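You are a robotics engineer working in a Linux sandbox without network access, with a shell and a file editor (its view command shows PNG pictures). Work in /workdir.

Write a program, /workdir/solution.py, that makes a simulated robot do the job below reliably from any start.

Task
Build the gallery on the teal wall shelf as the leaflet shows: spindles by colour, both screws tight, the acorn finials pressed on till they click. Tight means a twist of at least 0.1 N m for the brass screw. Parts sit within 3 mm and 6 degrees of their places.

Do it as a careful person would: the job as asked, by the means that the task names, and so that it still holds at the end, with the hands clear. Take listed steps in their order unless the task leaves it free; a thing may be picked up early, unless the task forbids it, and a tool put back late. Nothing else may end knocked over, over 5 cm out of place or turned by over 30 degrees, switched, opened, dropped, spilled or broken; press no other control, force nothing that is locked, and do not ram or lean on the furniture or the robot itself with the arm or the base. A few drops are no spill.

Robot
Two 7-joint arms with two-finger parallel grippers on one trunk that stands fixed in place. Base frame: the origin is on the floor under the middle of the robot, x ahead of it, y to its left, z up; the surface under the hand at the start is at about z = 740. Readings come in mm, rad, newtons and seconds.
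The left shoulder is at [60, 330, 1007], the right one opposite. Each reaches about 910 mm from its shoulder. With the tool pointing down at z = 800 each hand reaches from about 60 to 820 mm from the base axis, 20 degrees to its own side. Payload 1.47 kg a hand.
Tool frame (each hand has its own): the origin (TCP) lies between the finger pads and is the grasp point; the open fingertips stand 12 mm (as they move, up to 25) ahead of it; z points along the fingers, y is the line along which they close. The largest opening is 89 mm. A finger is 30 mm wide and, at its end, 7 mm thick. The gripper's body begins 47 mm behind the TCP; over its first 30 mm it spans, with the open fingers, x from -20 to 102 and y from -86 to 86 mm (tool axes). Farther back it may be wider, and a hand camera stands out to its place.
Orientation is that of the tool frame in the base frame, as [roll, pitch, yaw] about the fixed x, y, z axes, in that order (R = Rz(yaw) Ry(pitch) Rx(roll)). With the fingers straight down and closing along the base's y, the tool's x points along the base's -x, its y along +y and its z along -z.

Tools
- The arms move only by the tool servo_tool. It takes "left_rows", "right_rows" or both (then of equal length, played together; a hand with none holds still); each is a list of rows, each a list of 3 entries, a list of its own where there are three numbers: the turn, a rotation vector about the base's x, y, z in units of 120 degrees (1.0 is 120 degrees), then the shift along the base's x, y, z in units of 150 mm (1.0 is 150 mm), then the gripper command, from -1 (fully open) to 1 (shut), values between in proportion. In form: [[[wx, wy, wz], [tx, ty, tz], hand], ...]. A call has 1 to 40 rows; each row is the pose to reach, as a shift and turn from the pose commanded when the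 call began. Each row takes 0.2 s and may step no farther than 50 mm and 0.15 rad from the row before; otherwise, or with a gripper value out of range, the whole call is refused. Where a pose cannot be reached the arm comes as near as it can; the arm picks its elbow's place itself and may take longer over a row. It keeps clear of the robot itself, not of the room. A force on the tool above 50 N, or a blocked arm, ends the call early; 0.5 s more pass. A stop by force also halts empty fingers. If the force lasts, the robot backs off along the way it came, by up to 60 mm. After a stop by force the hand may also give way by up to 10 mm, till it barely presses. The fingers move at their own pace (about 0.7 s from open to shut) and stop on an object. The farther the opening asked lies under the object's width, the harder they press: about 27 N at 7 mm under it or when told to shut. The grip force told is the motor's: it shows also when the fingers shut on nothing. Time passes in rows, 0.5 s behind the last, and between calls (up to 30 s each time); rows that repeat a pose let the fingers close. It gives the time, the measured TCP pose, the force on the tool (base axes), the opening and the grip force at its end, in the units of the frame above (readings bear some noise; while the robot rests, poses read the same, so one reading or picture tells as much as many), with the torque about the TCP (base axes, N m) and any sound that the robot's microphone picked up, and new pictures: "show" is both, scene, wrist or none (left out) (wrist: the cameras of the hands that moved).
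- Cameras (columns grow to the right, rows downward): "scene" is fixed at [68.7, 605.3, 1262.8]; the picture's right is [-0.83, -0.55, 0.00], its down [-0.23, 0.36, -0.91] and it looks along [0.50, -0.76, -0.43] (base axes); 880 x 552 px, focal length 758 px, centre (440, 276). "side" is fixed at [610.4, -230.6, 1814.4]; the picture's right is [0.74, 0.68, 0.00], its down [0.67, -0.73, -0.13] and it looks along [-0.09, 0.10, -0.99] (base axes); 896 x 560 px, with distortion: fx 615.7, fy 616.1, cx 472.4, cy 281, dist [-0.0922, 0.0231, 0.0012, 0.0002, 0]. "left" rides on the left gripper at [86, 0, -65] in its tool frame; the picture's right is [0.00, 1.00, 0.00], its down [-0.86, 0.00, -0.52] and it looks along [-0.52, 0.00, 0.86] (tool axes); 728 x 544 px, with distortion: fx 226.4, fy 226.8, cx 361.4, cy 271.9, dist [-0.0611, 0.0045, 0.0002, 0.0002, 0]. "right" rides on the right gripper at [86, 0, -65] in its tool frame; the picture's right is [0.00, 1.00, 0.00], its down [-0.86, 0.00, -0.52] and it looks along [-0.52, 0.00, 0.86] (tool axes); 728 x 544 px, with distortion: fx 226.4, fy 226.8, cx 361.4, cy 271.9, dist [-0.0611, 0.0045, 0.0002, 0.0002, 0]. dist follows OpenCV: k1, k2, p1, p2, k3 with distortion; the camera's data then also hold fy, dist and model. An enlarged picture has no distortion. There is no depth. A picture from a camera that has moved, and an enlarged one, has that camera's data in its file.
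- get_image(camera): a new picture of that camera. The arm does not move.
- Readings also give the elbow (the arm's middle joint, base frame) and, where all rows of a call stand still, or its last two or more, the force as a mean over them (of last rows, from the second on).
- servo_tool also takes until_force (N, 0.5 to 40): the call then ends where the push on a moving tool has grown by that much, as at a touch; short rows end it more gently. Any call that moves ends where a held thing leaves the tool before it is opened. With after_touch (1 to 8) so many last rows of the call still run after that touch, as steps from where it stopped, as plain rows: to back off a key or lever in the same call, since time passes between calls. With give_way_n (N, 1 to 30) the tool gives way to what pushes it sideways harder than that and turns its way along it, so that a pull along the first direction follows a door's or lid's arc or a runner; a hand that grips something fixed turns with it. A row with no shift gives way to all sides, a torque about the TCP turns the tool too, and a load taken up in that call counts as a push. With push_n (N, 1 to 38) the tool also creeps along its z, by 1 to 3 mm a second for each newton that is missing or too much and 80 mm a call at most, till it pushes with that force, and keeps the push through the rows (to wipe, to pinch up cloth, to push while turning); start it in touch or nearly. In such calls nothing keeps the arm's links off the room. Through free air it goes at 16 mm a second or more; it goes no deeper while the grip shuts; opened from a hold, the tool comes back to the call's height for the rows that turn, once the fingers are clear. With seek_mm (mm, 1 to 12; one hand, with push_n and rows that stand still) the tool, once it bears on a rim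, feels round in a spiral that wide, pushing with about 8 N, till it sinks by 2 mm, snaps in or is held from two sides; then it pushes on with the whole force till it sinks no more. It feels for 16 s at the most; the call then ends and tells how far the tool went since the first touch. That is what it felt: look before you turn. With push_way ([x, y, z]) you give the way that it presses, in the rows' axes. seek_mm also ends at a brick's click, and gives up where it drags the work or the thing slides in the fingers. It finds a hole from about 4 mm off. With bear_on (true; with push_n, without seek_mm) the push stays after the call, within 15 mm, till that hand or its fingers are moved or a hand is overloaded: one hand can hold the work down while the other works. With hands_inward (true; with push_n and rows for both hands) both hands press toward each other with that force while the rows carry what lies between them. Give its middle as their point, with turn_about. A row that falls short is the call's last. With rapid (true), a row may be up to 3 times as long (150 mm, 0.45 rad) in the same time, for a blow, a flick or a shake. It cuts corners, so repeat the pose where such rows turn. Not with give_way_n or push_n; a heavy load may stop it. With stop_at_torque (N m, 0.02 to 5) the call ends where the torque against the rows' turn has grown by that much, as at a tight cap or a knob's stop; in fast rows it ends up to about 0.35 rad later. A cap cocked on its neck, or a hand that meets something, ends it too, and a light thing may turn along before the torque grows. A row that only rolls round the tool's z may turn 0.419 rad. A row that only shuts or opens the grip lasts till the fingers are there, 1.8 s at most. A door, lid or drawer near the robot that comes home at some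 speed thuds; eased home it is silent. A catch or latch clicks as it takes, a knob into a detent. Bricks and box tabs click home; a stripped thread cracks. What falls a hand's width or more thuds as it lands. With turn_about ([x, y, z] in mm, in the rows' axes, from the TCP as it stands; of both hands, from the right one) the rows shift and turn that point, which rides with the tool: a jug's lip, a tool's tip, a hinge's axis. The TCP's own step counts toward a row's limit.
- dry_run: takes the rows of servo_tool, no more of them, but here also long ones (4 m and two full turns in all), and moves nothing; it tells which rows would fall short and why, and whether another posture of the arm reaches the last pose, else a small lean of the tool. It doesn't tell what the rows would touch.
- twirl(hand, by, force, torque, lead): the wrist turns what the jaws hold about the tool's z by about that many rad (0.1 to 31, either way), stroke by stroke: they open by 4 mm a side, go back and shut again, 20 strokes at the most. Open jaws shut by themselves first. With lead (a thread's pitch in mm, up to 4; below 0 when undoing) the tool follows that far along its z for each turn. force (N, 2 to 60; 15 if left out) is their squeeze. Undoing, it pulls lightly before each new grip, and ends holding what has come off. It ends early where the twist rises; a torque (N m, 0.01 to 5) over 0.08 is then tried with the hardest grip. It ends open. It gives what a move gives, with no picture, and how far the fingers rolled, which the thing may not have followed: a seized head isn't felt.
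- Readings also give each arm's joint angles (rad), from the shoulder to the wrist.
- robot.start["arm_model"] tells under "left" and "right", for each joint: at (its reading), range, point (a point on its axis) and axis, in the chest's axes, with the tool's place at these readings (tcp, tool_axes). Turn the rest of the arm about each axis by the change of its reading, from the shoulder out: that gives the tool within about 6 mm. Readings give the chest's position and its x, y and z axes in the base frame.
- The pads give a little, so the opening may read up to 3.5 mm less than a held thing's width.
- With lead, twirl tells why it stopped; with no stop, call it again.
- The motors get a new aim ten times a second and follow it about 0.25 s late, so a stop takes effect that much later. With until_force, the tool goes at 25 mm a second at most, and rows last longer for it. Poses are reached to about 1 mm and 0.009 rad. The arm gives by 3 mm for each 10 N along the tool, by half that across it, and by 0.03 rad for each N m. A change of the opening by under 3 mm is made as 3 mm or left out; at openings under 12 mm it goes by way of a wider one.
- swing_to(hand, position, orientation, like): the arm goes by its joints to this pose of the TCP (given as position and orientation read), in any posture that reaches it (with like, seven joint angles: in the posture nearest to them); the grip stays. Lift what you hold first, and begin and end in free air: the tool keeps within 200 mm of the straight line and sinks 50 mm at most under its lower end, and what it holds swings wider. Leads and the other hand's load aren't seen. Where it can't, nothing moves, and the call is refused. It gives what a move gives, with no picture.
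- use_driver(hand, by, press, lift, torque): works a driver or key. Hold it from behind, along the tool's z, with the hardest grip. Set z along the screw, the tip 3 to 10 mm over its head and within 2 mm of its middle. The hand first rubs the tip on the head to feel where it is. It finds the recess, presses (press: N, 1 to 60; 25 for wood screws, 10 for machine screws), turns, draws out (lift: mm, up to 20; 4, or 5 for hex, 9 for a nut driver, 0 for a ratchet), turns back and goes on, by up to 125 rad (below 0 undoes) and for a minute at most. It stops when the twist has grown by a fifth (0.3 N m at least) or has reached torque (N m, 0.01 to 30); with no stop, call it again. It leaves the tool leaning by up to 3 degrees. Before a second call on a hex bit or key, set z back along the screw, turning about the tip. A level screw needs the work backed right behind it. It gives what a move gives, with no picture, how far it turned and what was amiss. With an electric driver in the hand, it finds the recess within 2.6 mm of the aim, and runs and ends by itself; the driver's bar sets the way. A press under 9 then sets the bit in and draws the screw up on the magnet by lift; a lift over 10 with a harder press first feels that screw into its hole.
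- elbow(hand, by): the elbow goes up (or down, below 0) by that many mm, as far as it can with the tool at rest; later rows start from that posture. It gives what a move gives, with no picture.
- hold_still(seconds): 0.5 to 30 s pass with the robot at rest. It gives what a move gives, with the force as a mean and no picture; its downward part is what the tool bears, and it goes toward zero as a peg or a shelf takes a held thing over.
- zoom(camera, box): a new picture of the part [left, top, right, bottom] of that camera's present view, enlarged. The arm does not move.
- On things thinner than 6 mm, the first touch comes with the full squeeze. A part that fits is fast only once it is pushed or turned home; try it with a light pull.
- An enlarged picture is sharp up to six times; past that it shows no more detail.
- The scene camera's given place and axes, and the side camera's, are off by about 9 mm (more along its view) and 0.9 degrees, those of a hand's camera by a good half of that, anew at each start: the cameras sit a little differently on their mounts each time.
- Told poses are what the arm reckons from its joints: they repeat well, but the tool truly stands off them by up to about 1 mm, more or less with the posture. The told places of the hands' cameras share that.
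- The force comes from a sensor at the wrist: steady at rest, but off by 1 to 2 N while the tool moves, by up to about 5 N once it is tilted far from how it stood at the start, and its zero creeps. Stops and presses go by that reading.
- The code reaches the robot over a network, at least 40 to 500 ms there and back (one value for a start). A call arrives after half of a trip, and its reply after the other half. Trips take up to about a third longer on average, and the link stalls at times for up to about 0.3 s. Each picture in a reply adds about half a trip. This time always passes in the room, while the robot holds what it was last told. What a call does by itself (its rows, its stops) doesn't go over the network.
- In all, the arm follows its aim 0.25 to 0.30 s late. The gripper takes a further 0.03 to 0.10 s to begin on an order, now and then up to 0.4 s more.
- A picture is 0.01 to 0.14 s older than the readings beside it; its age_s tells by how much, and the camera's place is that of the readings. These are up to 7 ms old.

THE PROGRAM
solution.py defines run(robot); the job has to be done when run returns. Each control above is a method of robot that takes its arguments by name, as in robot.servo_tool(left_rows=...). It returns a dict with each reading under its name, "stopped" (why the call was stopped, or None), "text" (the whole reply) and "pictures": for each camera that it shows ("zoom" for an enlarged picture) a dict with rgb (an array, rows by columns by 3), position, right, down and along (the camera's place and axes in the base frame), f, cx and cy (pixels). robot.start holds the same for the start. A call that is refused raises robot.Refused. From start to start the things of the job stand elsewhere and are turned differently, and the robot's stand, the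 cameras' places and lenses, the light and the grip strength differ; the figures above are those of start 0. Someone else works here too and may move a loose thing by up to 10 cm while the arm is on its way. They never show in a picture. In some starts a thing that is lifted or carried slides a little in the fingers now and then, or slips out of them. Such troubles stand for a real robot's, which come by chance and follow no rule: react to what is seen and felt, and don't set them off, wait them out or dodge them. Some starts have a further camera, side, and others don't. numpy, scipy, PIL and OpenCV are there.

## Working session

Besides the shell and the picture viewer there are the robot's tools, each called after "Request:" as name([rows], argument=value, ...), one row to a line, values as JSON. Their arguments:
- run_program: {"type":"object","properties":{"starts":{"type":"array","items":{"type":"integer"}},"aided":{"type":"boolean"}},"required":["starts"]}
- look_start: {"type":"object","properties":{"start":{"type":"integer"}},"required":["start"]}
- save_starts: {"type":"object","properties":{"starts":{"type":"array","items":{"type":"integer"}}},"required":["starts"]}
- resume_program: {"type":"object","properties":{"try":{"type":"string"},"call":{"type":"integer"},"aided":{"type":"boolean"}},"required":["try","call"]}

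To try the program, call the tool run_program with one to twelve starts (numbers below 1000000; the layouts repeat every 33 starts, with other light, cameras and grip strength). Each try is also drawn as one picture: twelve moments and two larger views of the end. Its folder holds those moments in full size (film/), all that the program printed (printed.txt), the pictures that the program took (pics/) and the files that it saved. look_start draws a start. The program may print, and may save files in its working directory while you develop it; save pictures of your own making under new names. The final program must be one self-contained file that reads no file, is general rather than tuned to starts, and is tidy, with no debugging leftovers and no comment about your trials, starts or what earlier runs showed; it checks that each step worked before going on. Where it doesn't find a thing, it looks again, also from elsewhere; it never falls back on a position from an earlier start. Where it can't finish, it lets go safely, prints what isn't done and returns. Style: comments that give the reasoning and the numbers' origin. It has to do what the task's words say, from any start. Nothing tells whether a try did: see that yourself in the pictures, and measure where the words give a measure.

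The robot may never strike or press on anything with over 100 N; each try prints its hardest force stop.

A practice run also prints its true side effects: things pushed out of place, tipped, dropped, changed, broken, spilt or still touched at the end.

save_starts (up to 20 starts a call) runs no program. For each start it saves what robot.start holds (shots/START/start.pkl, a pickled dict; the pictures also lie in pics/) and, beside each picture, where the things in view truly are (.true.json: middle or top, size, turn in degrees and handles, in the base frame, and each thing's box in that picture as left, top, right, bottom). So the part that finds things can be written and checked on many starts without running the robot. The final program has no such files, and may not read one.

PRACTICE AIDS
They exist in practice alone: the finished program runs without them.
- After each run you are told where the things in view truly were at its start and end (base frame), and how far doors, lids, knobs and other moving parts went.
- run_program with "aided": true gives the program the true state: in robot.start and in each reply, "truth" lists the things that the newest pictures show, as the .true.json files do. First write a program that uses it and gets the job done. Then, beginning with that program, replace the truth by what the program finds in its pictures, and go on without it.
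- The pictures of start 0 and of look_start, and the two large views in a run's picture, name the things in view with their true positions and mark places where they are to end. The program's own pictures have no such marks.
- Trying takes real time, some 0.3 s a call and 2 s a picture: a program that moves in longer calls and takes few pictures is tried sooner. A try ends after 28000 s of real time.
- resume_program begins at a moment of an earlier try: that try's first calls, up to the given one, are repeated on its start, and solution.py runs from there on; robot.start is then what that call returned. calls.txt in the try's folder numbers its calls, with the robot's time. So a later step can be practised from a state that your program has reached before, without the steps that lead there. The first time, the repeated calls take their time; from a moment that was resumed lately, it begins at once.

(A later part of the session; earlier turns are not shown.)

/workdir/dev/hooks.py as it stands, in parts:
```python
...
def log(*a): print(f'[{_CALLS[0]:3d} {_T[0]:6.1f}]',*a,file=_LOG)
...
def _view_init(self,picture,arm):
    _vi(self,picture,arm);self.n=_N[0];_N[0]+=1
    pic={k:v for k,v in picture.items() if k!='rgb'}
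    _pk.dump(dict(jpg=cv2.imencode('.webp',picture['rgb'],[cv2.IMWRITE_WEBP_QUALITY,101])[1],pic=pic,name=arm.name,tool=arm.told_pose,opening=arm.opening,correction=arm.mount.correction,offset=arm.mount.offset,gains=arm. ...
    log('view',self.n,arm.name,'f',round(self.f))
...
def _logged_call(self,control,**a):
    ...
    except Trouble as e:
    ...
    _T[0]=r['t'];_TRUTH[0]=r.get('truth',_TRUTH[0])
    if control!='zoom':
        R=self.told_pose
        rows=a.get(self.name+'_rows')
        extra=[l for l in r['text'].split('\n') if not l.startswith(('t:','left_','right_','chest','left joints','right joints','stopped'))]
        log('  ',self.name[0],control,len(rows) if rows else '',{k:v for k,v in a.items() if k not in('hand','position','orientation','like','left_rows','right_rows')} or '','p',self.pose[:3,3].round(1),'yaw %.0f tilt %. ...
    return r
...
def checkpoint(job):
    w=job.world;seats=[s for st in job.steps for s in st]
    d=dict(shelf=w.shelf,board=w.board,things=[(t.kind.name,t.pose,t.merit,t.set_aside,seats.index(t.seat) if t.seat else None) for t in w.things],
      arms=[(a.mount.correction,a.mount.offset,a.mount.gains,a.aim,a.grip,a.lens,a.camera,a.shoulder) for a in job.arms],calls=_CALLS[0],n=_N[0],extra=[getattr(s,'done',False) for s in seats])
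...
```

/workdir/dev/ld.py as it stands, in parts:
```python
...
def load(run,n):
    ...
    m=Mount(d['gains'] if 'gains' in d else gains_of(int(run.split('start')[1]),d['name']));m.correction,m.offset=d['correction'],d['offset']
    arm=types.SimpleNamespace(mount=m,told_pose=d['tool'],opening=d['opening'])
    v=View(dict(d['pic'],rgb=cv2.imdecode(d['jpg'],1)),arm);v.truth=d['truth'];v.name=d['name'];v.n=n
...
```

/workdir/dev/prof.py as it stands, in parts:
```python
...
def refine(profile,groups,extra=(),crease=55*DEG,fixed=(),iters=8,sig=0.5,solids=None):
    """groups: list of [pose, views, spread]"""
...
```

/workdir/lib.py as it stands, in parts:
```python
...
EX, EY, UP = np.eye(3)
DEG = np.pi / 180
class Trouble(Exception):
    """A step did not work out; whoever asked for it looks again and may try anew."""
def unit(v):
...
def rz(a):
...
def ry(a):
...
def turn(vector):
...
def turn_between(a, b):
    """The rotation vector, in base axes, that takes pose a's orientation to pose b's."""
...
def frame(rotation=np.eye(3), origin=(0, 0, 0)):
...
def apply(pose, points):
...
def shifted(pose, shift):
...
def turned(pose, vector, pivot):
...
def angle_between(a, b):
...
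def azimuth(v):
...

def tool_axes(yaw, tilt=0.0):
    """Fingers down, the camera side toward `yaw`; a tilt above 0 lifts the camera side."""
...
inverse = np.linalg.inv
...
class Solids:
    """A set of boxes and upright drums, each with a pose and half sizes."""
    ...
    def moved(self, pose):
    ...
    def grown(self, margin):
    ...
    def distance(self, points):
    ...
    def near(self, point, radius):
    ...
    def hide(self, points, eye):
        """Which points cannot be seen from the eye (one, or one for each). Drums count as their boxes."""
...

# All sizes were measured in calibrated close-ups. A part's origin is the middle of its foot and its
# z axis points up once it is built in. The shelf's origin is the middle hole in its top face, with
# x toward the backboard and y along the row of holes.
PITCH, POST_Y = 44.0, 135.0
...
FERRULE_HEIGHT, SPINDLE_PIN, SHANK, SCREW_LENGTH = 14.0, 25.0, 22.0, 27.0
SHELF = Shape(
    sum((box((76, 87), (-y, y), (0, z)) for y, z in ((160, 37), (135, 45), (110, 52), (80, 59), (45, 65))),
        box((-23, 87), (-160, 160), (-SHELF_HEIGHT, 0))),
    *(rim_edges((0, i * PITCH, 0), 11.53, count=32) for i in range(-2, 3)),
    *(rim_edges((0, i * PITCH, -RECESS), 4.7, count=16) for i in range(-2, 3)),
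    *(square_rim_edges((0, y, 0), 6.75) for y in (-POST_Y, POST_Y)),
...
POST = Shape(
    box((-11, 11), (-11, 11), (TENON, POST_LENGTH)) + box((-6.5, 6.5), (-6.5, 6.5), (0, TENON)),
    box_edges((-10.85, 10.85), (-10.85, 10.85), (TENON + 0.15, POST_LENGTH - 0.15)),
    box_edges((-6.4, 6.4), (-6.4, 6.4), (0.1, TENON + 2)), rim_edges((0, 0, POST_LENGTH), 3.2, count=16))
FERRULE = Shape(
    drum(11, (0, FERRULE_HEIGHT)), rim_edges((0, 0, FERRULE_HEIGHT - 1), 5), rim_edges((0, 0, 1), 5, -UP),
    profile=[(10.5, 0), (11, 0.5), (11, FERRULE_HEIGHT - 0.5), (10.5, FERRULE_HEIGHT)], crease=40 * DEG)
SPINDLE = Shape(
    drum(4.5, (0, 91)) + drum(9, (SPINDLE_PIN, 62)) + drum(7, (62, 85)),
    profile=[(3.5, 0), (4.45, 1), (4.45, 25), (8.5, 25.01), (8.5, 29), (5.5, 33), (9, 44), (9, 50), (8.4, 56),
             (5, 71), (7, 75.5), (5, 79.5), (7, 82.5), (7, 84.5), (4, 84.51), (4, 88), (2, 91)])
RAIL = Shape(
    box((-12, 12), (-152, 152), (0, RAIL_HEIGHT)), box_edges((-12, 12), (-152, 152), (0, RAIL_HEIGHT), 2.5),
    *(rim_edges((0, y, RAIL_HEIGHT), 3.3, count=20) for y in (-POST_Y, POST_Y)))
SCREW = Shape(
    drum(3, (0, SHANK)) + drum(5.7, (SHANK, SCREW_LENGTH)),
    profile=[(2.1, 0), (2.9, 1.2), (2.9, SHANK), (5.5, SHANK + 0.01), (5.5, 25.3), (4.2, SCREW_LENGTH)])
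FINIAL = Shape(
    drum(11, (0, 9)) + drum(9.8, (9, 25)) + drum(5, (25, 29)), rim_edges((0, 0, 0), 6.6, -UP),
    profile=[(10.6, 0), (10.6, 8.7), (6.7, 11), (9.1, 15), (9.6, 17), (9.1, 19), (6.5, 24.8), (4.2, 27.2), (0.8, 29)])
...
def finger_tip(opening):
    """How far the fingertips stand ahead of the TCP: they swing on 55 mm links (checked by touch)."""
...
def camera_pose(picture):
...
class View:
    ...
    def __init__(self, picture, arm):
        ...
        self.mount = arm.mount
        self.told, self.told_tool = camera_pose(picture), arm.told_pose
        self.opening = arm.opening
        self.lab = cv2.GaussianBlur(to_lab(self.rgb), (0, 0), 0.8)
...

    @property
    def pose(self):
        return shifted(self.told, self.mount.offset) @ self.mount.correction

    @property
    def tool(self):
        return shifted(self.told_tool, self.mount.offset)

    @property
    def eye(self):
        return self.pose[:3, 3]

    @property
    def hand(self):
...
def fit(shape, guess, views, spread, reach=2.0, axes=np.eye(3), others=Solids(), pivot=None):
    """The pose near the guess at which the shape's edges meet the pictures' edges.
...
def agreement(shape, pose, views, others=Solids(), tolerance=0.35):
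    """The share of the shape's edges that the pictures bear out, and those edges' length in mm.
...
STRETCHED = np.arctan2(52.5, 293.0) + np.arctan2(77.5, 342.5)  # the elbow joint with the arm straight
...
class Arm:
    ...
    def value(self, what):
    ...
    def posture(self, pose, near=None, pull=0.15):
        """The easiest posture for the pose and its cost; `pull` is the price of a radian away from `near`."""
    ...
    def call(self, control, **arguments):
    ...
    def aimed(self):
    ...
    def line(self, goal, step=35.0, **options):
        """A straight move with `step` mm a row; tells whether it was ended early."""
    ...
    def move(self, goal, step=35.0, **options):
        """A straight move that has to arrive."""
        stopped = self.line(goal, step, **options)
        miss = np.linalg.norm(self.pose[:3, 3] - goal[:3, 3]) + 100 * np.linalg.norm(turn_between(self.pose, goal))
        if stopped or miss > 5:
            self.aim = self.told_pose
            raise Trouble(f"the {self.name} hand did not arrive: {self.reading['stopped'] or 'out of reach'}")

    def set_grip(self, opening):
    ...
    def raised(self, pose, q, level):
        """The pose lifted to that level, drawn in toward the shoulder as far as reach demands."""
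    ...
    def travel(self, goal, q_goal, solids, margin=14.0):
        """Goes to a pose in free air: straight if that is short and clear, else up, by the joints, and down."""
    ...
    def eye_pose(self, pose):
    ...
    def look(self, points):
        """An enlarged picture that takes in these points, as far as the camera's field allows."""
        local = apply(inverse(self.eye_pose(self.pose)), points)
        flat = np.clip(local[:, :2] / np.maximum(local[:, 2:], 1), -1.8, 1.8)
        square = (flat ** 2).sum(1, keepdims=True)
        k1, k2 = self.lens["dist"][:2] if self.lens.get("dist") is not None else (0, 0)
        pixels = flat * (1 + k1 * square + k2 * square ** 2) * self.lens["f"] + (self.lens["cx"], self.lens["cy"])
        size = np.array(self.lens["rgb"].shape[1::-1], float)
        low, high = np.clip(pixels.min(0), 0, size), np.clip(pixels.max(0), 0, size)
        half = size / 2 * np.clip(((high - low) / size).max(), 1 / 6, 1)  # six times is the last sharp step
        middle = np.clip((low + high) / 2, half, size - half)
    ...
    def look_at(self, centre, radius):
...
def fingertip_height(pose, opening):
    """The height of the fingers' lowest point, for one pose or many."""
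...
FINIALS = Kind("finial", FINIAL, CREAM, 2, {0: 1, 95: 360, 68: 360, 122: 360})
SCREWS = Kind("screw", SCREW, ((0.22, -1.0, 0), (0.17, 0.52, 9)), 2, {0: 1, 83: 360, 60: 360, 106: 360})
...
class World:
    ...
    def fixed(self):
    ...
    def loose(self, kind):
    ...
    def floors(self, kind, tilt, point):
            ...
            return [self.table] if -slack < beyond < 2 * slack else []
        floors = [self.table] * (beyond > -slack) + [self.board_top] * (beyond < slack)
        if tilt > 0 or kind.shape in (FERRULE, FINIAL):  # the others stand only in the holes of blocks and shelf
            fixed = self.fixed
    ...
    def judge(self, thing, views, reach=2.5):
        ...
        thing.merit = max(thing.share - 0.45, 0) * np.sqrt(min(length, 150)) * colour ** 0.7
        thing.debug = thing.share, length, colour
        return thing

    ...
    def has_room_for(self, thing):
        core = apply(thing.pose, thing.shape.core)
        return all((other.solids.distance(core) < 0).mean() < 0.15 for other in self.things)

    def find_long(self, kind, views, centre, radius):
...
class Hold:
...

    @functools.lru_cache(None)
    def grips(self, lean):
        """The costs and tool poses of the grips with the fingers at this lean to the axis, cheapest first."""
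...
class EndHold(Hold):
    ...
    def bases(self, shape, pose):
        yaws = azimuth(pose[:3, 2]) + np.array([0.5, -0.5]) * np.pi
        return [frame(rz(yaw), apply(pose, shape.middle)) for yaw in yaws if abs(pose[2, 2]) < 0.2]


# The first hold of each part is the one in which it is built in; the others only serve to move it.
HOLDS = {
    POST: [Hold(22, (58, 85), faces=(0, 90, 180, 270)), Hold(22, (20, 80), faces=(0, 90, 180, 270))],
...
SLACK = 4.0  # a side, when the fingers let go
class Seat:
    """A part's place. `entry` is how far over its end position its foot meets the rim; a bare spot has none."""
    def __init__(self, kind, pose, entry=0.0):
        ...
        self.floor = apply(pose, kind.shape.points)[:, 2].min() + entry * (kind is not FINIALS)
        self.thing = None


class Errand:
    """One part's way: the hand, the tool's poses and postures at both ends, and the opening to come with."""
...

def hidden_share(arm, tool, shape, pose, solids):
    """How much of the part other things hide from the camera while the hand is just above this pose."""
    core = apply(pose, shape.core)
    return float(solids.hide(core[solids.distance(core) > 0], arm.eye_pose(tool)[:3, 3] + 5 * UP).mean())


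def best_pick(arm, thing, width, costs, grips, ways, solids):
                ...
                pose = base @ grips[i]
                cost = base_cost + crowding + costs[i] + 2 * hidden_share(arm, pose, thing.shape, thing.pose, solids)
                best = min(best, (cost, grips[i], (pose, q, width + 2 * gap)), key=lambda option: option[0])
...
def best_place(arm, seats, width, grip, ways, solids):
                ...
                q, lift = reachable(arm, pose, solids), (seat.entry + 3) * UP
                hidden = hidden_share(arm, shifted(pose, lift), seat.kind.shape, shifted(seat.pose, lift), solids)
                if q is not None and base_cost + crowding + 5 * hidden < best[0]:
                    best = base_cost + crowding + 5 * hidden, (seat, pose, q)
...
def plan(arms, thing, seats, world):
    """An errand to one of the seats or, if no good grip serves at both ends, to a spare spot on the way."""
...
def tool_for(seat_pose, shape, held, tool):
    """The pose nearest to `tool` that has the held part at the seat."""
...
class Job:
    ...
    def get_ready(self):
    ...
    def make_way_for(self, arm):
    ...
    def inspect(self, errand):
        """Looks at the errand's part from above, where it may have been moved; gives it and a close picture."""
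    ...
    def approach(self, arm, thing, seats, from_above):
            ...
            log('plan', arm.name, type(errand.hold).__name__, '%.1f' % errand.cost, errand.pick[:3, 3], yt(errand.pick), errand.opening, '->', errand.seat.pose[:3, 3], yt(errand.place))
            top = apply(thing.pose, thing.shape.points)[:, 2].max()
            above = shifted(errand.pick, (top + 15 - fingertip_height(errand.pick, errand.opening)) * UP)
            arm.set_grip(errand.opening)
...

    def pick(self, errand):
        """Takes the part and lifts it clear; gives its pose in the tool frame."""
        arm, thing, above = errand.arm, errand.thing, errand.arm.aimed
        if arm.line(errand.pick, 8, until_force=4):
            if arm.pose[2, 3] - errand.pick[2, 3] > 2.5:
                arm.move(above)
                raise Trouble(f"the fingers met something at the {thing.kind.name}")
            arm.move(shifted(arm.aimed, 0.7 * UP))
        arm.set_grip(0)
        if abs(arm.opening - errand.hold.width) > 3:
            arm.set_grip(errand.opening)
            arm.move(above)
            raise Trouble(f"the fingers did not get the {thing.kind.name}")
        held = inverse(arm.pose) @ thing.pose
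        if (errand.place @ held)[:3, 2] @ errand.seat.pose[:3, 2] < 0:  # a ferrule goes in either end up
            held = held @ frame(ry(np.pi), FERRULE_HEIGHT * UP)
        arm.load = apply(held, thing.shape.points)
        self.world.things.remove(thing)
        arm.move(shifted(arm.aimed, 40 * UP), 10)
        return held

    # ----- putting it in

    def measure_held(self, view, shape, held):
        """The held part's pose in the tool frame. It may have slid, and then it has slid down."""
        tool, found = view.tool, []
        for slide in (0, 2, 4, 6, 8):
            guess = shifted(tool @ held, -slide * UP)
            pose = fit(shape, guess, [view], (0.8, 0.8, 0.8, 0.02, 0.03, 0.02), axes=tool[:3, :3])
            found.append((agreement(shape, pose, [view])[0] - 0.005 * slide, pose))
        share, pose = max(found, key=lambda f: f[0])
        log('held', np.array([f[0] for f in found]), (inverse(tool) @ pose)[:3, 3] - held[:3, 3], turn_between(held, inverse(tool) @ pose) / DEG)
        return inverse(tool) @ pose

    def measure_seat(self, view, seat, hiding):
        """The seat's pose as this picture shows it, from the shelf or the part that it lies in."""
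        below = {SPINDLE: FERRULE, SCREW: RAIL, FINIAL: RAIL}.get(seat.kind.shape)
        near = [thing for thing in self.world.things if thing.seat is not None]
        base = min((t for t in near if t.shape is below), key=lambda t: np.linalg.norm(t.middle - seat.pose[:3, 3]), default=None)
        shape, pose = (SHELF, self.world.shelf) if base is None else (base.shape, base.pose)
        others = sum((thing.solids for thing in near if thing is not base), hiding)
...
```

```bash
cd /workdir
python3 - <<'E'
import re
def sub(f,a,b,n=1):
    s=open(f).read();assert a in s,(f,a);open(f,'w').write(s.replace(a,b) if n==0 else s.replace(a,b,n))
sub('src/b_shapes.py','''    profile=[(3.5, 0), (4.45, 1), (4.45, 25), (8.5, 25.01), (8.5, 29), (5.5, 33), (9, 44), (9, 50), (8.4, 56),
             (5, 71), (7, 75.5), (5, 79.5), (7, 82.5), (7, 84.5), (4, 84.51), (4, 88), (2, 91)])''',
'''    profile=[(3.4, 0), (4.45, 2), (4.5, 25), (8.35, 25.01), (8.35, 29.2), (5.55, 34), (6.7, 37.5), (8.8, 43.1),
             (9.05, 50.2), (8.7, 56), (4.9, 70.2), (7.1, 75.2), (7.1, 76), (5.15, 79.7), (6.8, 81.7), (6.8, 83.7),
             (4.05, 83.71), (4, 88.6), (2.1, 91)])''')
sub('src/b_shapes.py','''

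# All sizes were measured''','''

class Group:
    """Shapes that are fixed to each other, to be fitted as one. `members` pairs each with its pose."""

    def __init__(self, members):
        self.members = members
        self.solids = [shape.solids.grown(-0.3).moved(pose) for shape, pose in members]

    def edges_seen_from(self, eye):
        found = []
        for i, (shape, pose) in enumerate(self.members):
            seen = shape.edges_seen_from(apply(inverse(pose), eye))
            vectors = seen[:, :12].reshape(-1, 4, 3) @ pose[:3, :3].T
            vectors[:, 0] += pose[:3, 3]
            hidden = sum(self.solids[:i] + self.solids[i + 1:], Solids()).hide(vectors[:, 0], eye)
            found.append(np.c_[vectors.reshape(-1, 12), seen[:, 12]][~hidden])
        return np.vstack(found)

    @staticmethod
    def stand_out(seen, _):
        return np.ones(len(seen), bool)


# All sizes were measured''')
sub('src/c_vision.py','''        self.told, self.told_tool = camera_pose(picture), arm.told_pose
''','''        self.told_tool, self.camera = arm.told_pose, arm.camera
''')
sub('src/c_vision.py','''        return shifted(self.told, self.mount.offset) @ self.mount.correction
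''','''        return self.tool @ self.camera @ self.mount.correction
''')
sub('src/d_arm.py','''        """An enlarged picture that takes in these points, as far as the camera's field allows."""
''','''        """An enlarged picture that takes in these points, as far as the camera's field allows.

        The camera's place is reckoned from the tool's, which is read once the arm has settled. The
        place told with the picture has an offset of its own, which would not turn with the hand.
        """
        self.call("hold_still", seconds=0.5)
''')
sub('src/d_arm.py','np.clip(((high - low) / size).max(), 1 / 6, 1)','np.clip(1.1 * ((high - low) / size).max(), 1 / 6, 1)')
sub('src/d_arm.py','''        stopped = self.line(goal, step, **options)
        miss = np.linalg.norm(self.pose[:3, 3] - goal[:3, 3]) + 100 * np.linalg.norm(turn_between(self.pose, goal))
        if stopped or miss > 5:
            self.aim = self.told_pose
            raise Trouble(f"the {self.name} hand did not arrive: {self.reading['stopped'] or 'out of reach'}")
''','''        for _ in range(2):
            if self.line(goal, step, **options):
                break
            if np.linalg.norm(self.pose[:3, 3] - goal[:3, 3]) + 100 * np.linalg.norm(turn_between(self.pose, goal)) < 4:
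                return
            self.aim = self.told_pose
        raise Trouble(f"the {self.name} hand did not arrive: {self.reading['stopped'] or 'out of reach'}")
''')
sub('src/f_world.py','''        floors = [self.table] * (beyond > -slack) + [self.board_top] * (beyond < slack)
''','''        if tilt == 0 and kind.shape is SPINDLE:  # it hangs in its rack by the collar
            return [self.board_top + 1.2] * (beyond < 0)
        floors = [self.table] * (beyond > -slack) + [self.board_top] * (beyond < slack)
''')
sub('src/g_plan.py','''def hidden_share(arm, tool, shape, pose, solids):
    """How much of the part other things hide from the camera while the hand is just above this pose."""
    core = apply(pose, shape.core)
    return float(solids.hide(core[solids.distance(core) > 0], arm.eye_pose(tool)[:3, 3] + 5 * UP).mean())
''','''def hidden_share(arm, tool, points, solids):
    """How many of the points other things hide from the camera while the hand is just above this pose."""
    hidden = solids.hide(points[solids.distance(points) > 0], arm.eye_pose(tool)[:3, 3] + 5 * UP)
    return hidden.sum() / max(len(hidden), 1)
''')
sub('src/g_plan.py','2 * hidden_share(arm, pose, thing.shape, thing.pose, solids)','2 * hidden_share(arm, pose, thing.core, solids)')
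sub('src/g_plan.py','''                hidden = hidden_share(arm, shifted(pose, lift), seat.kind.shape, shifted(seat.pose, lift), solids)
''','''                sights = np.vstack([apply(seat.pose, seat.kind.shape.core) + lift, seat.rim + UP + circle(11, 24)])
                hidden = hidden_share(arm, shifted(pose, lift), sights, solids)
''')
sub('src/g_plan.py','''        self.thing = None


class Errand''','''        self.rim = pose[:3, 3] + entry * UP
        self.thing = None


class Errand''')
sub('src/a_head.py','''def tool_axes(''','''def circle(radius, count):
    return radius * rz(np.arange(count) * 2 * np.pi / count)[:, :, 0]


def tool_axes(''')
sub('src/f_world.py','''    @property
    def solids(self):
        return self.shape.solids.moved(self.pose)
''','''    @property
    def core(self):
        return apply(self.pose, self.shape.core)

    @property
    def top(self):
        return apply(self.pose, self.shape.points)[:, 2].max()

    @property
    def solids(self):
        return self.shape.solids.moved(self.pose)
''')
sub('src/f_world.py','''        core = apply(thing.pose, thing.shape.core)
        return all((other.solids.distance(core) < 0)''','''        return all((other.solids.distance(thing.core) < 0)''')
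sub('src/f_world.py','''        core = apply(thing.pose, thing.shape.core)
        core = core[self.fixed.distance(core) > 0]
''','''        core = thing.core[self.fixed.distance(thing.core) > 0]
''')
sub('src/f_world.py','''        thing.debug = thing.share, length, colour
''','''        log_thing(thing, length, colour)
''')
sub('dev/hooks.py',"d=dict(shelf","d=dict(shelf")
sub('dev/hooks.py',"gains=arm.mount.gains,","gains=arm.mount.gains,camera=arm.camera,")
sub('dev/hooks.py',"if control!='zoom':","if control not in('zoom','hold_still'):")
sub('dev/hooks.py',"'left joints','right joints','stopped'))]","'left joints','right joints','stopped'))]\n        if len(extra)>4: extra=extra[-4:]")
sub('dev/ld.py',"opening=d['opening'])","opening=d['opening'],camera=d['camera'] if 'camera' in d else inverse(d['tool'])@camera_pose(d['pic']))")
open('dev/hooks.py','a').write('''def log_thing(t,length,colour): t.debug=t.share,length,colour
''')
open('build.py','w').write('''import sys,glob,re
src=''.join(open(f).read() for f in sorted(glob.glob('/workdir/src/*.py')))
open('/workdir/lib.py','w').write(src+"\\ndef log(*a): pass\\ndef log_thing(t,length,colour): t.debug=t.share,length,colour\\n")
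if '--final' in sys.argv: src=re.sub(r'(?m)^ *(log|log_thing|checkpoint)\\(.*\\n','',src)
else:
    for f in sys.argv[1:]: src+='\\n\\n'+open(f).read()
compile(src,'solution.py','exec')
open('/workdir/solution.py','w').write(src)
''')
s=open('src/h_job.py').read()
i=s.index('    def pick(self, errand)')
s=s[:i]+'''    def pick(self, errand):
        """Takes the part and lifts it clear; gives its pose in the tool frame."""
        arm, thing, above = errand.arm, errand.thing, errand.arm.aimed
        if arm.line(errand.pick, 8, until_force=4):
            if arm.pose[2, 3] - errand.pick[2, 3] > 2.5:
                arm.move(above)
                raise Trouble(f"the fingers met something at the {thing.kind.name}")
            arm.move(shifted(arm.aimed, 0.7 * UP))
        arm.set_grip(0)
        if abs(arm.opening - errand.hold.width) > 3:
            arm.set_grip(errand.opening)
            arm.move(above)
            raise Trouble(f"the fingers did not get the {thing.kind.name}")
        held = inverse(arm.pose) @ thing.pose
        if (errand.place @ held)[:3, 2] @ errand.seat.pose[:3, 2] < 0:  # a ferrule goes in either end up
            held = held @ frame(ry(np.pi), FERRULE_HEIGHT * UP)
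        log('picked', held[:3, 3], held[:3, 2], arm.value('wrist_force'))
        held = errand.hold.squared(thing.shape, held)
        arm.load = apply(held, thing.shape.points)
        self.world.things.remove(thing)
        arm.move(shifted(arm.aimed, 40 * UP), 10)
        return held

    # ----- putting it in

    def measure_held(self, view, shape, held, slides, others=Solids()):
        """The held part's pose in the tool frame; `slides` are the ways, in that frame, that it may have slid."""
        tool, found = view.tool, []
        for slide in [np.zeros(3)] + [way * (1, 0, 1) * far for way in slides for far in (2, 4, 6, 8, 10)]:
            pose = fit(shape, tool @ shifted(held, slide), [view], (0.7, 0.4, 0.7, 0.01, 0.03, 0.01), axes=tool[:3, :3], others=others)
            found.append((agreement(shape, pose, [view], others)[0] - 0.04 * slide.any(), pose))
        share, pose = max(found, key=lambda f: f[0])
        log('held', np.array([f[0] for f in found]), apply(inverse(tool) @ pose, shape.middle) - apply(held, shape.middle), turn_between(held, inverse(tool) @ pose) / DEG)
        return inverse(tool) @ pose

    def measure_seat(self, view, seat, hiding):
        """The seat's pose as this picture shows it, from what the part will touch there."""
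        built = [(SHELF, self.world.shelf)] + [(t.shape, t.pose) for t in self.world.things if t.seat is not None]
        points = apply(seat.pose, seat.kind.shape.points)
        touched = [shape.solids.moved(pose).distance(points).min() < 2 for shape, pose in built]
        others = sum((shape.solids.moved(pose) for (shape, pose), it in zip(built, touched) if not it), hiding)
        group = Group(list(itertools.compress(built, touched)))
        error = fit(group, np.eye(4), [view], (1.5, 1.5, 0.4, 0.002, 0.002, 0.004), others=others, pivot=seat.rim)
        log('seat', np.array(agreement(group, error, [view], others)), apply(error, seat.rim) - seat.rim, turn_between(np.eye(4), error) * 1e3)
        return error @ seat.pose

    def let_go(self, errand, pose):
        arm, thing = errand.arm, errand.thing
        arm.set_grip(errand.hold.width + 2 * SLACK)
        arm.load, thing.pose = np.zeros((0, 3)), pose
        self.world.things.append(thing)
        arm.move(shifted(arm.aimed, (thing.top + 15 - fingertip_height(arm.pose, arm.opening)) * UP), 15)

    def set_aside(self, errand, held):
        arm = errand.arm
        over = shifted(errand.place, 25 * UP)
        arm.travel(over, arm.posture(over, errand.q_place, pull=2)[0], self.world.solids())
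        arm.line(shifted(errand.place, -1 * UP), 5, until_force=3)
        errand.thing.set_aside = True
        self.let_go(errand, arm.pose @ held)

    def insert(self, errand, held):
        arm, seat, shape = errand.arm, errand.seat, errand.thing.shape
        goal = tool_for(seat.pose, shape, held, errand.place)
        # The rail would hide all that it goes on, so it first halts in front of its seat.
        over = shifted(goal, (seat.entry + 20) * UP - 40 * self.world.shelf[:3, 0] * (shape is RAIL))
        arm.travel(over, arm.posture(over, errand.q_place, pull=2)[0], self.world.solids())
        slides = [-errand.pick[2, :3]] + [-goal[2, :3]] * (angle_between(errand.pick[2, :3], goal[2, :3]) > 0.3)

        def look():
            return arm.look(np.vstack([apply(arm.pose @ held, shape.points), seat.rim + circle(30, 8)]))

        for attempt in range(3):
            for gap in (4, 2):
                view = look()
                log('settled', arm.pose[:3, 3] - arm.aimed[:3, 3], turn_between(arm.aimed, arm.pose) * 1e3)
                held = self.measure_held(view, shape, held, slides)
                if shape is not RAIL or (attempt, gap) == (0, 4):
                    seen = self.measure_seat(view, seat, shape.solids.grown(0.5).moved(view.tool @ held))
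                goal = tool_for(seen, shape, held, goal)
                arm.move(shifted(goal, (seat.entry + gap) * UP), 6)
            force = {FINIAL: 22, SCREW: 6, FERRULE: 6}.get(shape, 12)
            arm.line(shifted(goal, -(2 + 0.4 * force) * UP), 3, until_force=force, **EXPERIMENT.get(shape, {}))
            view = look()
            before = (arm.pose @ held)[:3, 3] - seen[:3, 3]
            held = self.measure_held(view, shape, held, [goal[2, :3]], self.world.solids().near(seat.rim, 100))
            log('INSERTED', seat.kind.name, before, (arm.pose @ held)[:3, 3] - seen[:3, 3], arm.value('wrist_force'))
            if (arm.pose @ held)[2, 3] - seen[2, 3] < 1.8:
                break
            arm.move(shifted(arm.aimed, (seen[2, 3] + seat.entry + 4 - (arm.pose @ held)[2, 3]) * UP), 6)
        else:
            raise Trouble("it does not go in")
        seat.thing, errand.thing.seat = errand.thing, seat
        self.let_go(errand, seat.pose)
        arm.look_at(seat.rim, 50)

    def tighten(self, seat):
        world, head = self.world, seat.rim
        arm = min(self.arms, key=lambda arm: np.linalg.norm(arm.shoulder - head))
        self.make_way_for(arm)
        solids, options = world.solids(seat.thing), []
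        for lean, yaw in itertools.product(np.arange(0, 8.1, 1) * DEG, azimuth(world.shelf[:3, 0]) + np.arange(4) * np.pi / 2):
            axes = turn(lean * unit(np.cross(head - arm.shoulder, UP))) @ tool_axes(yaw)
            pose = frame(axes, head - finger_tip(19) * axes[:, 2])
            q, cost = arm.posture(shifted(pose, 8 * UP))
            if q is not None and q[3] > STRETCHED + 0.15:
                options.append((cost + 60 * lean + 0.3 * abs(q[6]), pose, q))
        _, pose, q = min(options, key=lambda option: option[0])
        arm.set_grip(19)
        over, q = arm.raised(pose, q, pose[2, 3] + 20)
        arm.travel(over, q, world.solids())
        view = arm.look_at(head, 30)
        finial_seat = Seat(FINIALS, frame(origin=head), 5)
        seen = self.measure_seat(view, finial_seat, Solids())
        pose = shifted(pose, seen[:3, 3] - head)
        arm.move(shifted(pose, 12 * UP))
        arm.line(shifted(pose, -5 * UP), 2, until_force=2.5)
        log('touch', arm.pose[:3, 3] - pose[:3, 3])
        pose = shifted(pose, (arm.pose[2, 3] - pose[2, 3]) * UP)
        arm.move(shifted(pose, 6 * UP))
        arm.call("twirl", hand=arm.name, by=25, lead=1.0, torque=0.15)
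        log(arm.reading["text"].split("\\n")[-3:], [k for k in arm.reading if not k.startswith(("left", "right"))])
        arm.aim = arm.told_pose
        arm.look_at(head, 30)
        for _ in range(4):
            arm.move(frame(arm.aimed[:3, :3], pose[:3, 3] + 1.0 * UP))
            arm.call("twirl", hand=arm.name, by=12, lead=0.02, torque=0.15)
            log(arm.reading["text"].split("\\n")[-3:])
            arm.aim = arm.told_pose
            arm.look_at(head, 30)
        arm.move(shifted(arm.aimed, 25 * UP))
        arm.look_at(head, 30)
        seat.pose = seat.thing.pose = shifted(seat.pose, -6 * UP)

    def fetch(self, seats):
        """Brings one part to one of these seats, or a step nearer to it."""
        world, errands = self.world, []
        for kind in dict.fromkeys(seat.kind for seat in seats):
            for thing in world.loose(kind):
                errands.append(plan(self.arms, thing, [seat for seat in seats if seat.kind is kind], world))
        errand = min(filter(None, errands), key=lambda e: e.cost - 3 * e.thing.set_aside, default=None)
        if errand is None:
            raise Trouble("no part in reach")
        self.make_way_for(errand.arm)
        thing, view = self.inspect(errand)
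        errand = self.approach(errand.arm, thing, [seat for seat in seats if seat.kind is thing.kind], view)
        held = self.pick(errand)
        if errand.seat.entry:
            self.insert(errand, held)
        else:
            self.set_aside(errand, held)

    def build(self):
        for step in self.steps:
            troubles = 0
            while any(seat.thing is None for seat in step):
                checkpoint(self)
                try:
                    self.fetch([seat for seat in step if seat.thing is None])
                except Trouble as trouble:
                    log('TROUBLE', trouble)
                    troubles += 1
                    if troubles > 2 or any(len(arm.load) for arm in self.arms):
                        raise
            for seat in step:
                if seat.kind is SCREWS and not getattr(seat, 'done', False):
                    checkpoint(self)
                    self.tighten(seat)
                    seat.done = True
        checkpoint(self)
'''
open('src/h_job.py','w').write(s)
sub('src/h_job.py','''            top = apply(thing.pose, thing.shape.points)[:, 2].max()
            above = shifted(errand.pick, (top + 15''','''            above = shifted(errand.pick, (thing.top + 15''')
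sub('src/g_plan.py','''    @functools.lru_cache(None)
    def grips(''','''    def squared(self, shape, held):
        """The part's pose in the tool frame once the pads have centred it and laid it flat against them."""
        centre = apply(held, np.mean(self.zone) * UP)
        across = unit(held[1, :3] * (1, 1, 0)) if self.faces is None else np.round(held[1, :3])
        across = held[:3, :3] @ across
        held = turned(held, unit(np.cross(across, EY)) * angle_between(across, EY), centre)
        return shifted(held, -centre[1] * EY)

    @functools.lru_cache(None)
    def grips(''')
sub('src/g_plan.py','''for yaw in yaws if abs(pose[2, 2]) < 0.2]
''','''for yaw in yaws if abs(pose[2, 2]) < 0.2]

    def squared(self, shape, held):
        return shifted(held, -apply(held, shape.middle)[1] * EY)
''')
E
cat > dev/main.py <<'E'
EXPERIMENT={}
def run(robot):
    job=Job(robot)
    if int(abs(robot.start['left_position'][0])*10)%2: EXPERIMENT.update({SPINDLE:dict(give_way_n=3),POST:dict(give_way_n=3)})
    log('EXP',len(EXPERIMENT))
    try:
        job.get_ready();job.build()
    except Trouble as t:
        log('FAILED',t);print('FAILED',t)
E
python3 build.py dev/hooks.py dev/main.py; python3 -c "
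import pickle
for i in range(20): print(i,int(abs(pickle.load(open(f'shots/{i}/start.pkl','rb'))['left_position'][0])*10)%2,end='; ')"; cd dev; python3 t_plan.py 9 | cut -c1-100
```

```text
0 1; 1 0; 2 0; 3 1; 4 1; 5 1; 6 0; 7 1; 8 0; 9 0; 10 1; 11 1; 12 0; 13 1; 14 0; 15 1; 16 1; 17 1; 18 1; 19 1; start 9 [608.11  70.5  769.93]
  post           [-54. 387.  22.] tilt   0 l 0.3 yaw   13 tilt    0 open 34 -> 135.0 yaw   -0 tilt  
  post           [ 25. 216.  22.] tilt   0 l 0.7 yaw -135 tilt    0 open 34 -> -135.0 yaw  -90 tilt 
  ferrule        [-94. -87. -13.] tilt   0 r 1.9 yaw  164 tilt   -0 open 34 -> -88.0 yaw   90 tilt  
  ferrule        [ -73. -371.  -13.] tilt   0 r 2.0 yaw  138 tilt   -0 open 34 -> -44.0 yaw  105 til
  ferrule        [-163. -408.  -17.] tilt  41 r 2.6 yaw  -79 tilt    0 open 34 -> 0.0 yaw   30 tilt 
  ferrule        [-52.  -9. -13.] tilt   0 l 1.9 yaw  178 tilt   -0 open 34 -> 88.0 yaw  -90 tilt   
  ferrule        [  66. -262.  -13.] tilt   0 r 2.5 yaw  167 tilt    0 open 34 -> 44.0 yaw  120 tilt
  blue spindle   [-92. 295.  25.] tilt   0 l 0.2 yaw  -62 tilt    0 open 30 -> 88.0 yaw  -60 tilt   
  blue spindle   [-22. 270.  26.] tilt   0 l 0.4 yaw -133 tilt   -0 open 30 -> -88.0 yaw   75 tilt  
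  orange spindle [-22. 325.  25.] tilt   0 l 0.3 yaw -103 tilt    0 open 30 -> 44.0 yaw -120 tilt   
  orange spindle [-92. 240.  25.] tilt   0 l 0.4 yaw -151 tilt   -0 open 30 -> -44.0 yaw  -45 tilt  
  yellow spindle [-95. 349.  26.] tilt   0 l 0.3 yaw -143 tilt   -0 open 30 -> 0.0 yaw  120 tilt    
  rail           [-135.   14.  -12.] tilt   2 l 2.6 yaw  -90 tilt    0 open 36 -> 0.0 yaw   90 tilt 
  screw          [ 157. -232.  -25.] tilt  83 RELAY r 6.7 EndHold yaw   -0 tilt   15 open 39.0 -> [-
      then l 2.2 yaw  -60 tilt   -0 open 23 -> 135.0 yaw  -75 tilt   83 [ 0.71  0.56 -0.03  1.86  0.
  finial         [  39. -344.  -10.] tilt  95 r 3.3 yaw  161 tilt   -5 open 33.2 -> -135.0 yaw   75 
  finial         [  -2. -335.   -6.] tilt   0 r 2.9 yaw    1 tilt   30 open 33.2 -> 135.0 yaw   45 t
  time 8
```

Request:
run_program(starts=[9,14,7,10], aided=true)

```text
start 9: the program ran to its end; ended at 797 s after 531 calls; force stops 0; side effects: none; picture: runs/012_start9/film.png
truly, at the start (base frame, mm): china ferrule middle [444.0, -336.0, 752.0], turned 37.0 degrees; blue spindle middle [515.0, 367.0, 796.0], turned -90.0 degrees; china ferrule middle [534.0, -298.0, 756.0], turned -140.0 degrees; orange spindle middle [585.0, 397.0, 796.0], turned -90.0 degrees; china ferrule middle [673.0, -191.0, 756.0], turned 130.0 degrees; yellow spindle middle [515.0, 422.0, 796.0], turned -90.0 degrees; china ferrule middle [556.0, 63.0, 756.0], turned 77.0 degrees; orange spindle middle [515.0, 312.0, 796.0], turned -90.0 degrees; china ferrule middle [514.0, -15.0, 756.0], turned 134.0 degrees; blue spindle middle [585.0, 342.0, 796.0], turned -90.0 degrees; oak gallery rail middle [473.0, 86.0, 757.0], turned -90.0 degrees; square post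 middle [553.0, 459.0, 791.0], turned 13.0 degrees; square post middle [632.0, 288.0, 791.0], turned -136.0 degrees; brass screw middle [764.0, -161.0, 744.0], turned -157.0 degrees; acorn finial middle [605.0, -263.0, 763.0], turned -90.0 degrees; brass screw middle [620.0, -198.0, 762.0], turned -90.0 degrees
truly, at the end (base frame, mm): china ferrule middle [609.0, 72.0, 773.0], turned 158.0 degrees; blue spindle middle [609.0, 160.0, 800.0], turned 158.0 degrees; china ferrule middle [609.0, -16.0, 773.0], turned 3.0 degrees; orange spindle middle [609.0, 116.0, 800.0], turned -103.0 degrees; china ferrule middle [609.0, 28.0, 773.0], turned -171.0 degrees; yellow spindle middle [609.0, 73.0, 800.0], turned 87.0 degrees; china ferrule middle [609.0, 160.0, 773.0], turned -25.0 degrees; orange spindle middle [609.0, 28.0, 800.0], turned 97.0 degrees; china ferrule middle [609.0, 116.0, 773.0], turned -176.0 degrees; blue spindle middle [609.0, -15.0, 800.0], turned -4.0 degrees; oak gallery rail middle [609.0, 72.0, 847.0], turned -90.0 degrees; square post middle [608.0, 207.0, 796.0], turned 0.0 degrees; square post middle [609.0, -64.0, 797.0], turned -180.0 degrees; brass screw middle [608.0, 207.0, 851.0], turned 92.0 degrees; acorn finial middle [605.0, -263.0, 763.0], turned -90.0 degrees; brass screw middle [620.0, -198.0, 762.0], turned -90.0 degrees
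FAILED no part in reach

start 14: the program ran to its end; ended at 1245 s after 690 calls; force stops 0; side effects: none; picture: runs/012_start14/film.png
truly, at the start (base frame, mm): china ferrule middle [434.0, -418.0, 756.0], turned 138.0 degrees; blue spindle middle [515.0, 217.0, 796.0], turned -90.0 degrees; china ferrule middle [514.0, -389.0, 756.0], turned -10.0 degrees; orange spindle middle [585.0, 247.0, 796.0], turned -90.0 degrees; china ferrule middle [430.0, -150.0, 756.0], turned -123.0 degrees; yellow spindle middle [515.0, 272.0, 796.0], turned -90.0 degrees; china ferrule middle [462.0, -516.0, 747.0], turned 132.0 degrees; orange spindle middle [515.0, 162.0, 796.0], turned -90.0 degrees; china ferrule middle [421.0, -281.0, 756.0], turned 65.0 degrees; blue spindle middle [585.0, 192.0, 796.0], turned -90.0 degrees; oak gallery rail middle [491.0, -37.0, 757.0], turned 95.0 degrees; square post middle [619.0, 310.0, 791.0], turned 140.0 degrees; square post middle [765.0, -125.0, 782.0], turned 156.0 degrees; brass screw middle [546.0, -313.0, 753.0], turned -118.0 degrees; acorn finial middle [543.0, -449.0, 759.0], turned -173.0 degrees; brass screw middle [651.0, -385.0, 753.0], turned 18.0 degrees
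truly, at the end (base frame, mm): china ferrule middle [608.0, 9.0, 773.0], turned -147.0 degrees; blue spindle middle [609.0, -166.0, 800.0], turned -45.0 degrees; china ferrule middle [609.0, -166.0, 773.0], turned 8.0 degrees; orange spindle middle [609.0, -34.0, 800.0], turned -135.0 degrees; china ferrule middle [609.0, -122.0, 773.0], turned -69.0 degrees; yellow spindle middle [609.0, -78.0, 800.0], turned -105.0 degrees; china ferrule middle [609.0, -34.0, 773.0], turned -34.0 degrees; orange spindle middle [609.0, -122.0, 800.0], turned -106.0 degrees; china ferrule middle [609.0, -78.0, 773.0], turned 170.0 degrees; blue spindle middle [609.0, 10.0, 800.0], turned -165.0 degrees; oak gallery rail middle [609.0, -78.0, 847.0], turned 90.0 degrees; square post middle [609.0, 57.0, 796.0], turned 177.0 degrees; square post middle [609.0, -213.0, 796.0], turned -179.0 degrees; brass screw middle [609.0, -213.0, 848.0], turned -57.0 degrees; acorn finial middle [610.0, -213.0, 870.0], turned 165.0 degrees; brass screw middle [609.0, 57.0, 845.0], turned 142.0 degrees

start 7: the program ran to its end; ended at 194 s after 122 calls; force stops 0; side effects: gallery post0 is still touched; picture: runs/012_start7/film.png
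truly, at the start (base frame, mm): china ferrule middle [482.0, -503.0, 756.0], turned -170.0 degrees; blue spindle middle [565.0, 167.0, 796.0], turned -90.0 degrees; china ferrule middle [524.0, -302.0, 756.0], turned -138.0 degrees; orange spindle middle [635.0, 197.0, 796.0], turned -90.0 degrees; china ferrule middle [670.0, -563.0, 747.0], turned 108.0 degrees; yellow spindle middle [565.0, 222.0, 796.0], turned -90.0 degrees; china ferrule middle [795.0, -204.0, 756.0], turned -53.0 degrees; orange spindle middle [565.0, 112.0, 796.0], turned -90.0 degrees; china ferrule middle [500.0, -420.0, 756.0], turned 141.0 degrees; blue spindle middle [635.0, 142.0, 796.0], turned -90.0 degrees; oak gallery rail middle [561.0, -96.0, 757.0], turned -104.0 degrees; square post middle [500.0, 133.0, 791.0], turned 44.0 degrees; square post middle [718.0, 297.0, 782.0], turned 45.0 degrees; brass screw middle [728.0, -352.0, 753.0], turned -85.0 degrees; acorn finial middle [640.0, -479.0, 759.0], turned 170.0 degrees; brass screw middle [722.0, -424.0, 753.0], turned -37.0 degrees
truly, at the end (base frame, mm): china ferrule middle [482.0, -503.0, 756.0], turned -170.0 degrees; blue spindle middle [565.0, 167.0, 796.0], turned -90.0 degrees; china ferrule middle [524.0, -302.0, 756.0], turned -138.0 degrees; orange spindle middle [635.0, 197.0, 796.0], turned -90.0 degrees; china ferrule middle [670.0, -563.0, 747.0], turned 108.0 degrees; yellow spindle middle [565.0, 222.0, 796.0], turned -90.0 degrees; china ferrule middle [795.0, -204.0, 756.0], turned -53.0 degrees; orange spindle middle [565.0, 112.0, 796.0], turned -90.0 degrees; china ferrule middle [500.0, -420.0, 756.0], turned 141.0 degrees; blue spindle middle [635.0, 142.0, 796.0], turned -90.0 degrees;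 oak gallery rail middle [561.0, -96.0, 757.0], turned -104.0 degrees; square post middle [659.0, -263.0, 815.0], turned -1.0 degrees; square post middle [718.0, 297.0, 782.0], turned 45.0 degrees; brass screw middle [728.0, -352.0, 753.0], turned -85.0 degrees; acorn finial middle [640.0, -479.0, 759.0], turned 170.0 degrees; brass screw middle [722.0, -424.0, 753.0], turned -37.0 degrees
FAILED it does not go in

start 10: the program ran to its end; ended at 343 s after 235 calls; force stops 0; side effects: gallery ferrule1 is still touched; picture: runs/012_start10/film.png
truly, at the start (base frame, mm): china ferrule middle [479.0, -416.0, 756.0], turned -128.0 degrees; blue spindle middle [565.0, 217.0, 796.0], turned -90.0 degrees; china ferrule middle [586.0, -74.0, 756.0], turned 48.0 degrees; orange spindle middle [635.0, 247.0, 796.0], turned -90.0 degrees; china ferrule middle [568.0, -512.0, 747.0], turned 141.0 degrees; yellow spindle middle [565.0, 272.0, 796.0], turned -90.0 degrees; china ferrule middle [643.0, -508.0, 747.0], turned 128.0 degrees; orange spindle middle [565.0, 162.0, 796.0], turned -90.0 degrees; china ferrule middle [498.0, -485.0, 752.0], turned 123.0 degrees; blue spindle middle [635.0, 192.0, 796.0], turned -90.0 degrees; oak gallery rail middle [545.0, -78.0, 757.0], turned -90.0 degrees; square post middle [675.0, 353.0, 782.0], turned -33.0 degrees; square post middle [633.0, 139.0, 791.0], turned -121.0 degrees; brass screw middle [592.0, -250.0, 753.0], turned 168.0 degrees; acorn finial middle [660.0, -384.0, 759.0], turned -131.0 degrees; brass screw middle [608.0, -293.0, 753.0], turned -31.0 degrees
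truly, at the end (base frame, mm): china ferrule middle [659.0, -166.0, 773.0], turned 19.0 degrees; blue spindle middle [565.0, 217.0, 796.0], turned -90.0 degrees; china ferrule middle [657.0, -78.0, 780.0], turned 121.0 degrees; orange spindle middle [635.0, 247.0, 796.0], turned -90.0 degrees; china ferrule middle [660.0, -122.0, 773.0], turned -108.0 degrees; yellow spindle middle [565.0, 272.0, 796.0], turned -90.0 degrees; china ferrule middle [643.0, -508.0, 747.0], turned 128.0 degrees; orange spindle middle [565.0, 162.0, 796.0], turned -90.0 degrees; china ferrule middle [498.0, -485.0, 752.0], turned 123.0 degrees; blue spindle middle [635.0, 192.0, 796.0], turned -90.0 degrees; oak gallery rail middle [545.0, -78.0, 757.0], turned -90.0 degrees; square post middle [658.0, -213.0, 796.0], turned 0.0 degrees; square post middle [661.0, 57.0, 796.0], turned 179.0 degrees; brass screw middle [592.0, -250.0, 753.0], turned 168.0 degrees; acorn finial middle [660.0, -384.0, 759.0], turned -131.0 degrees; brass screw middle [608.0, -293.0, 753.0], turned -31.0 degrees
FAILED it does not go in
```

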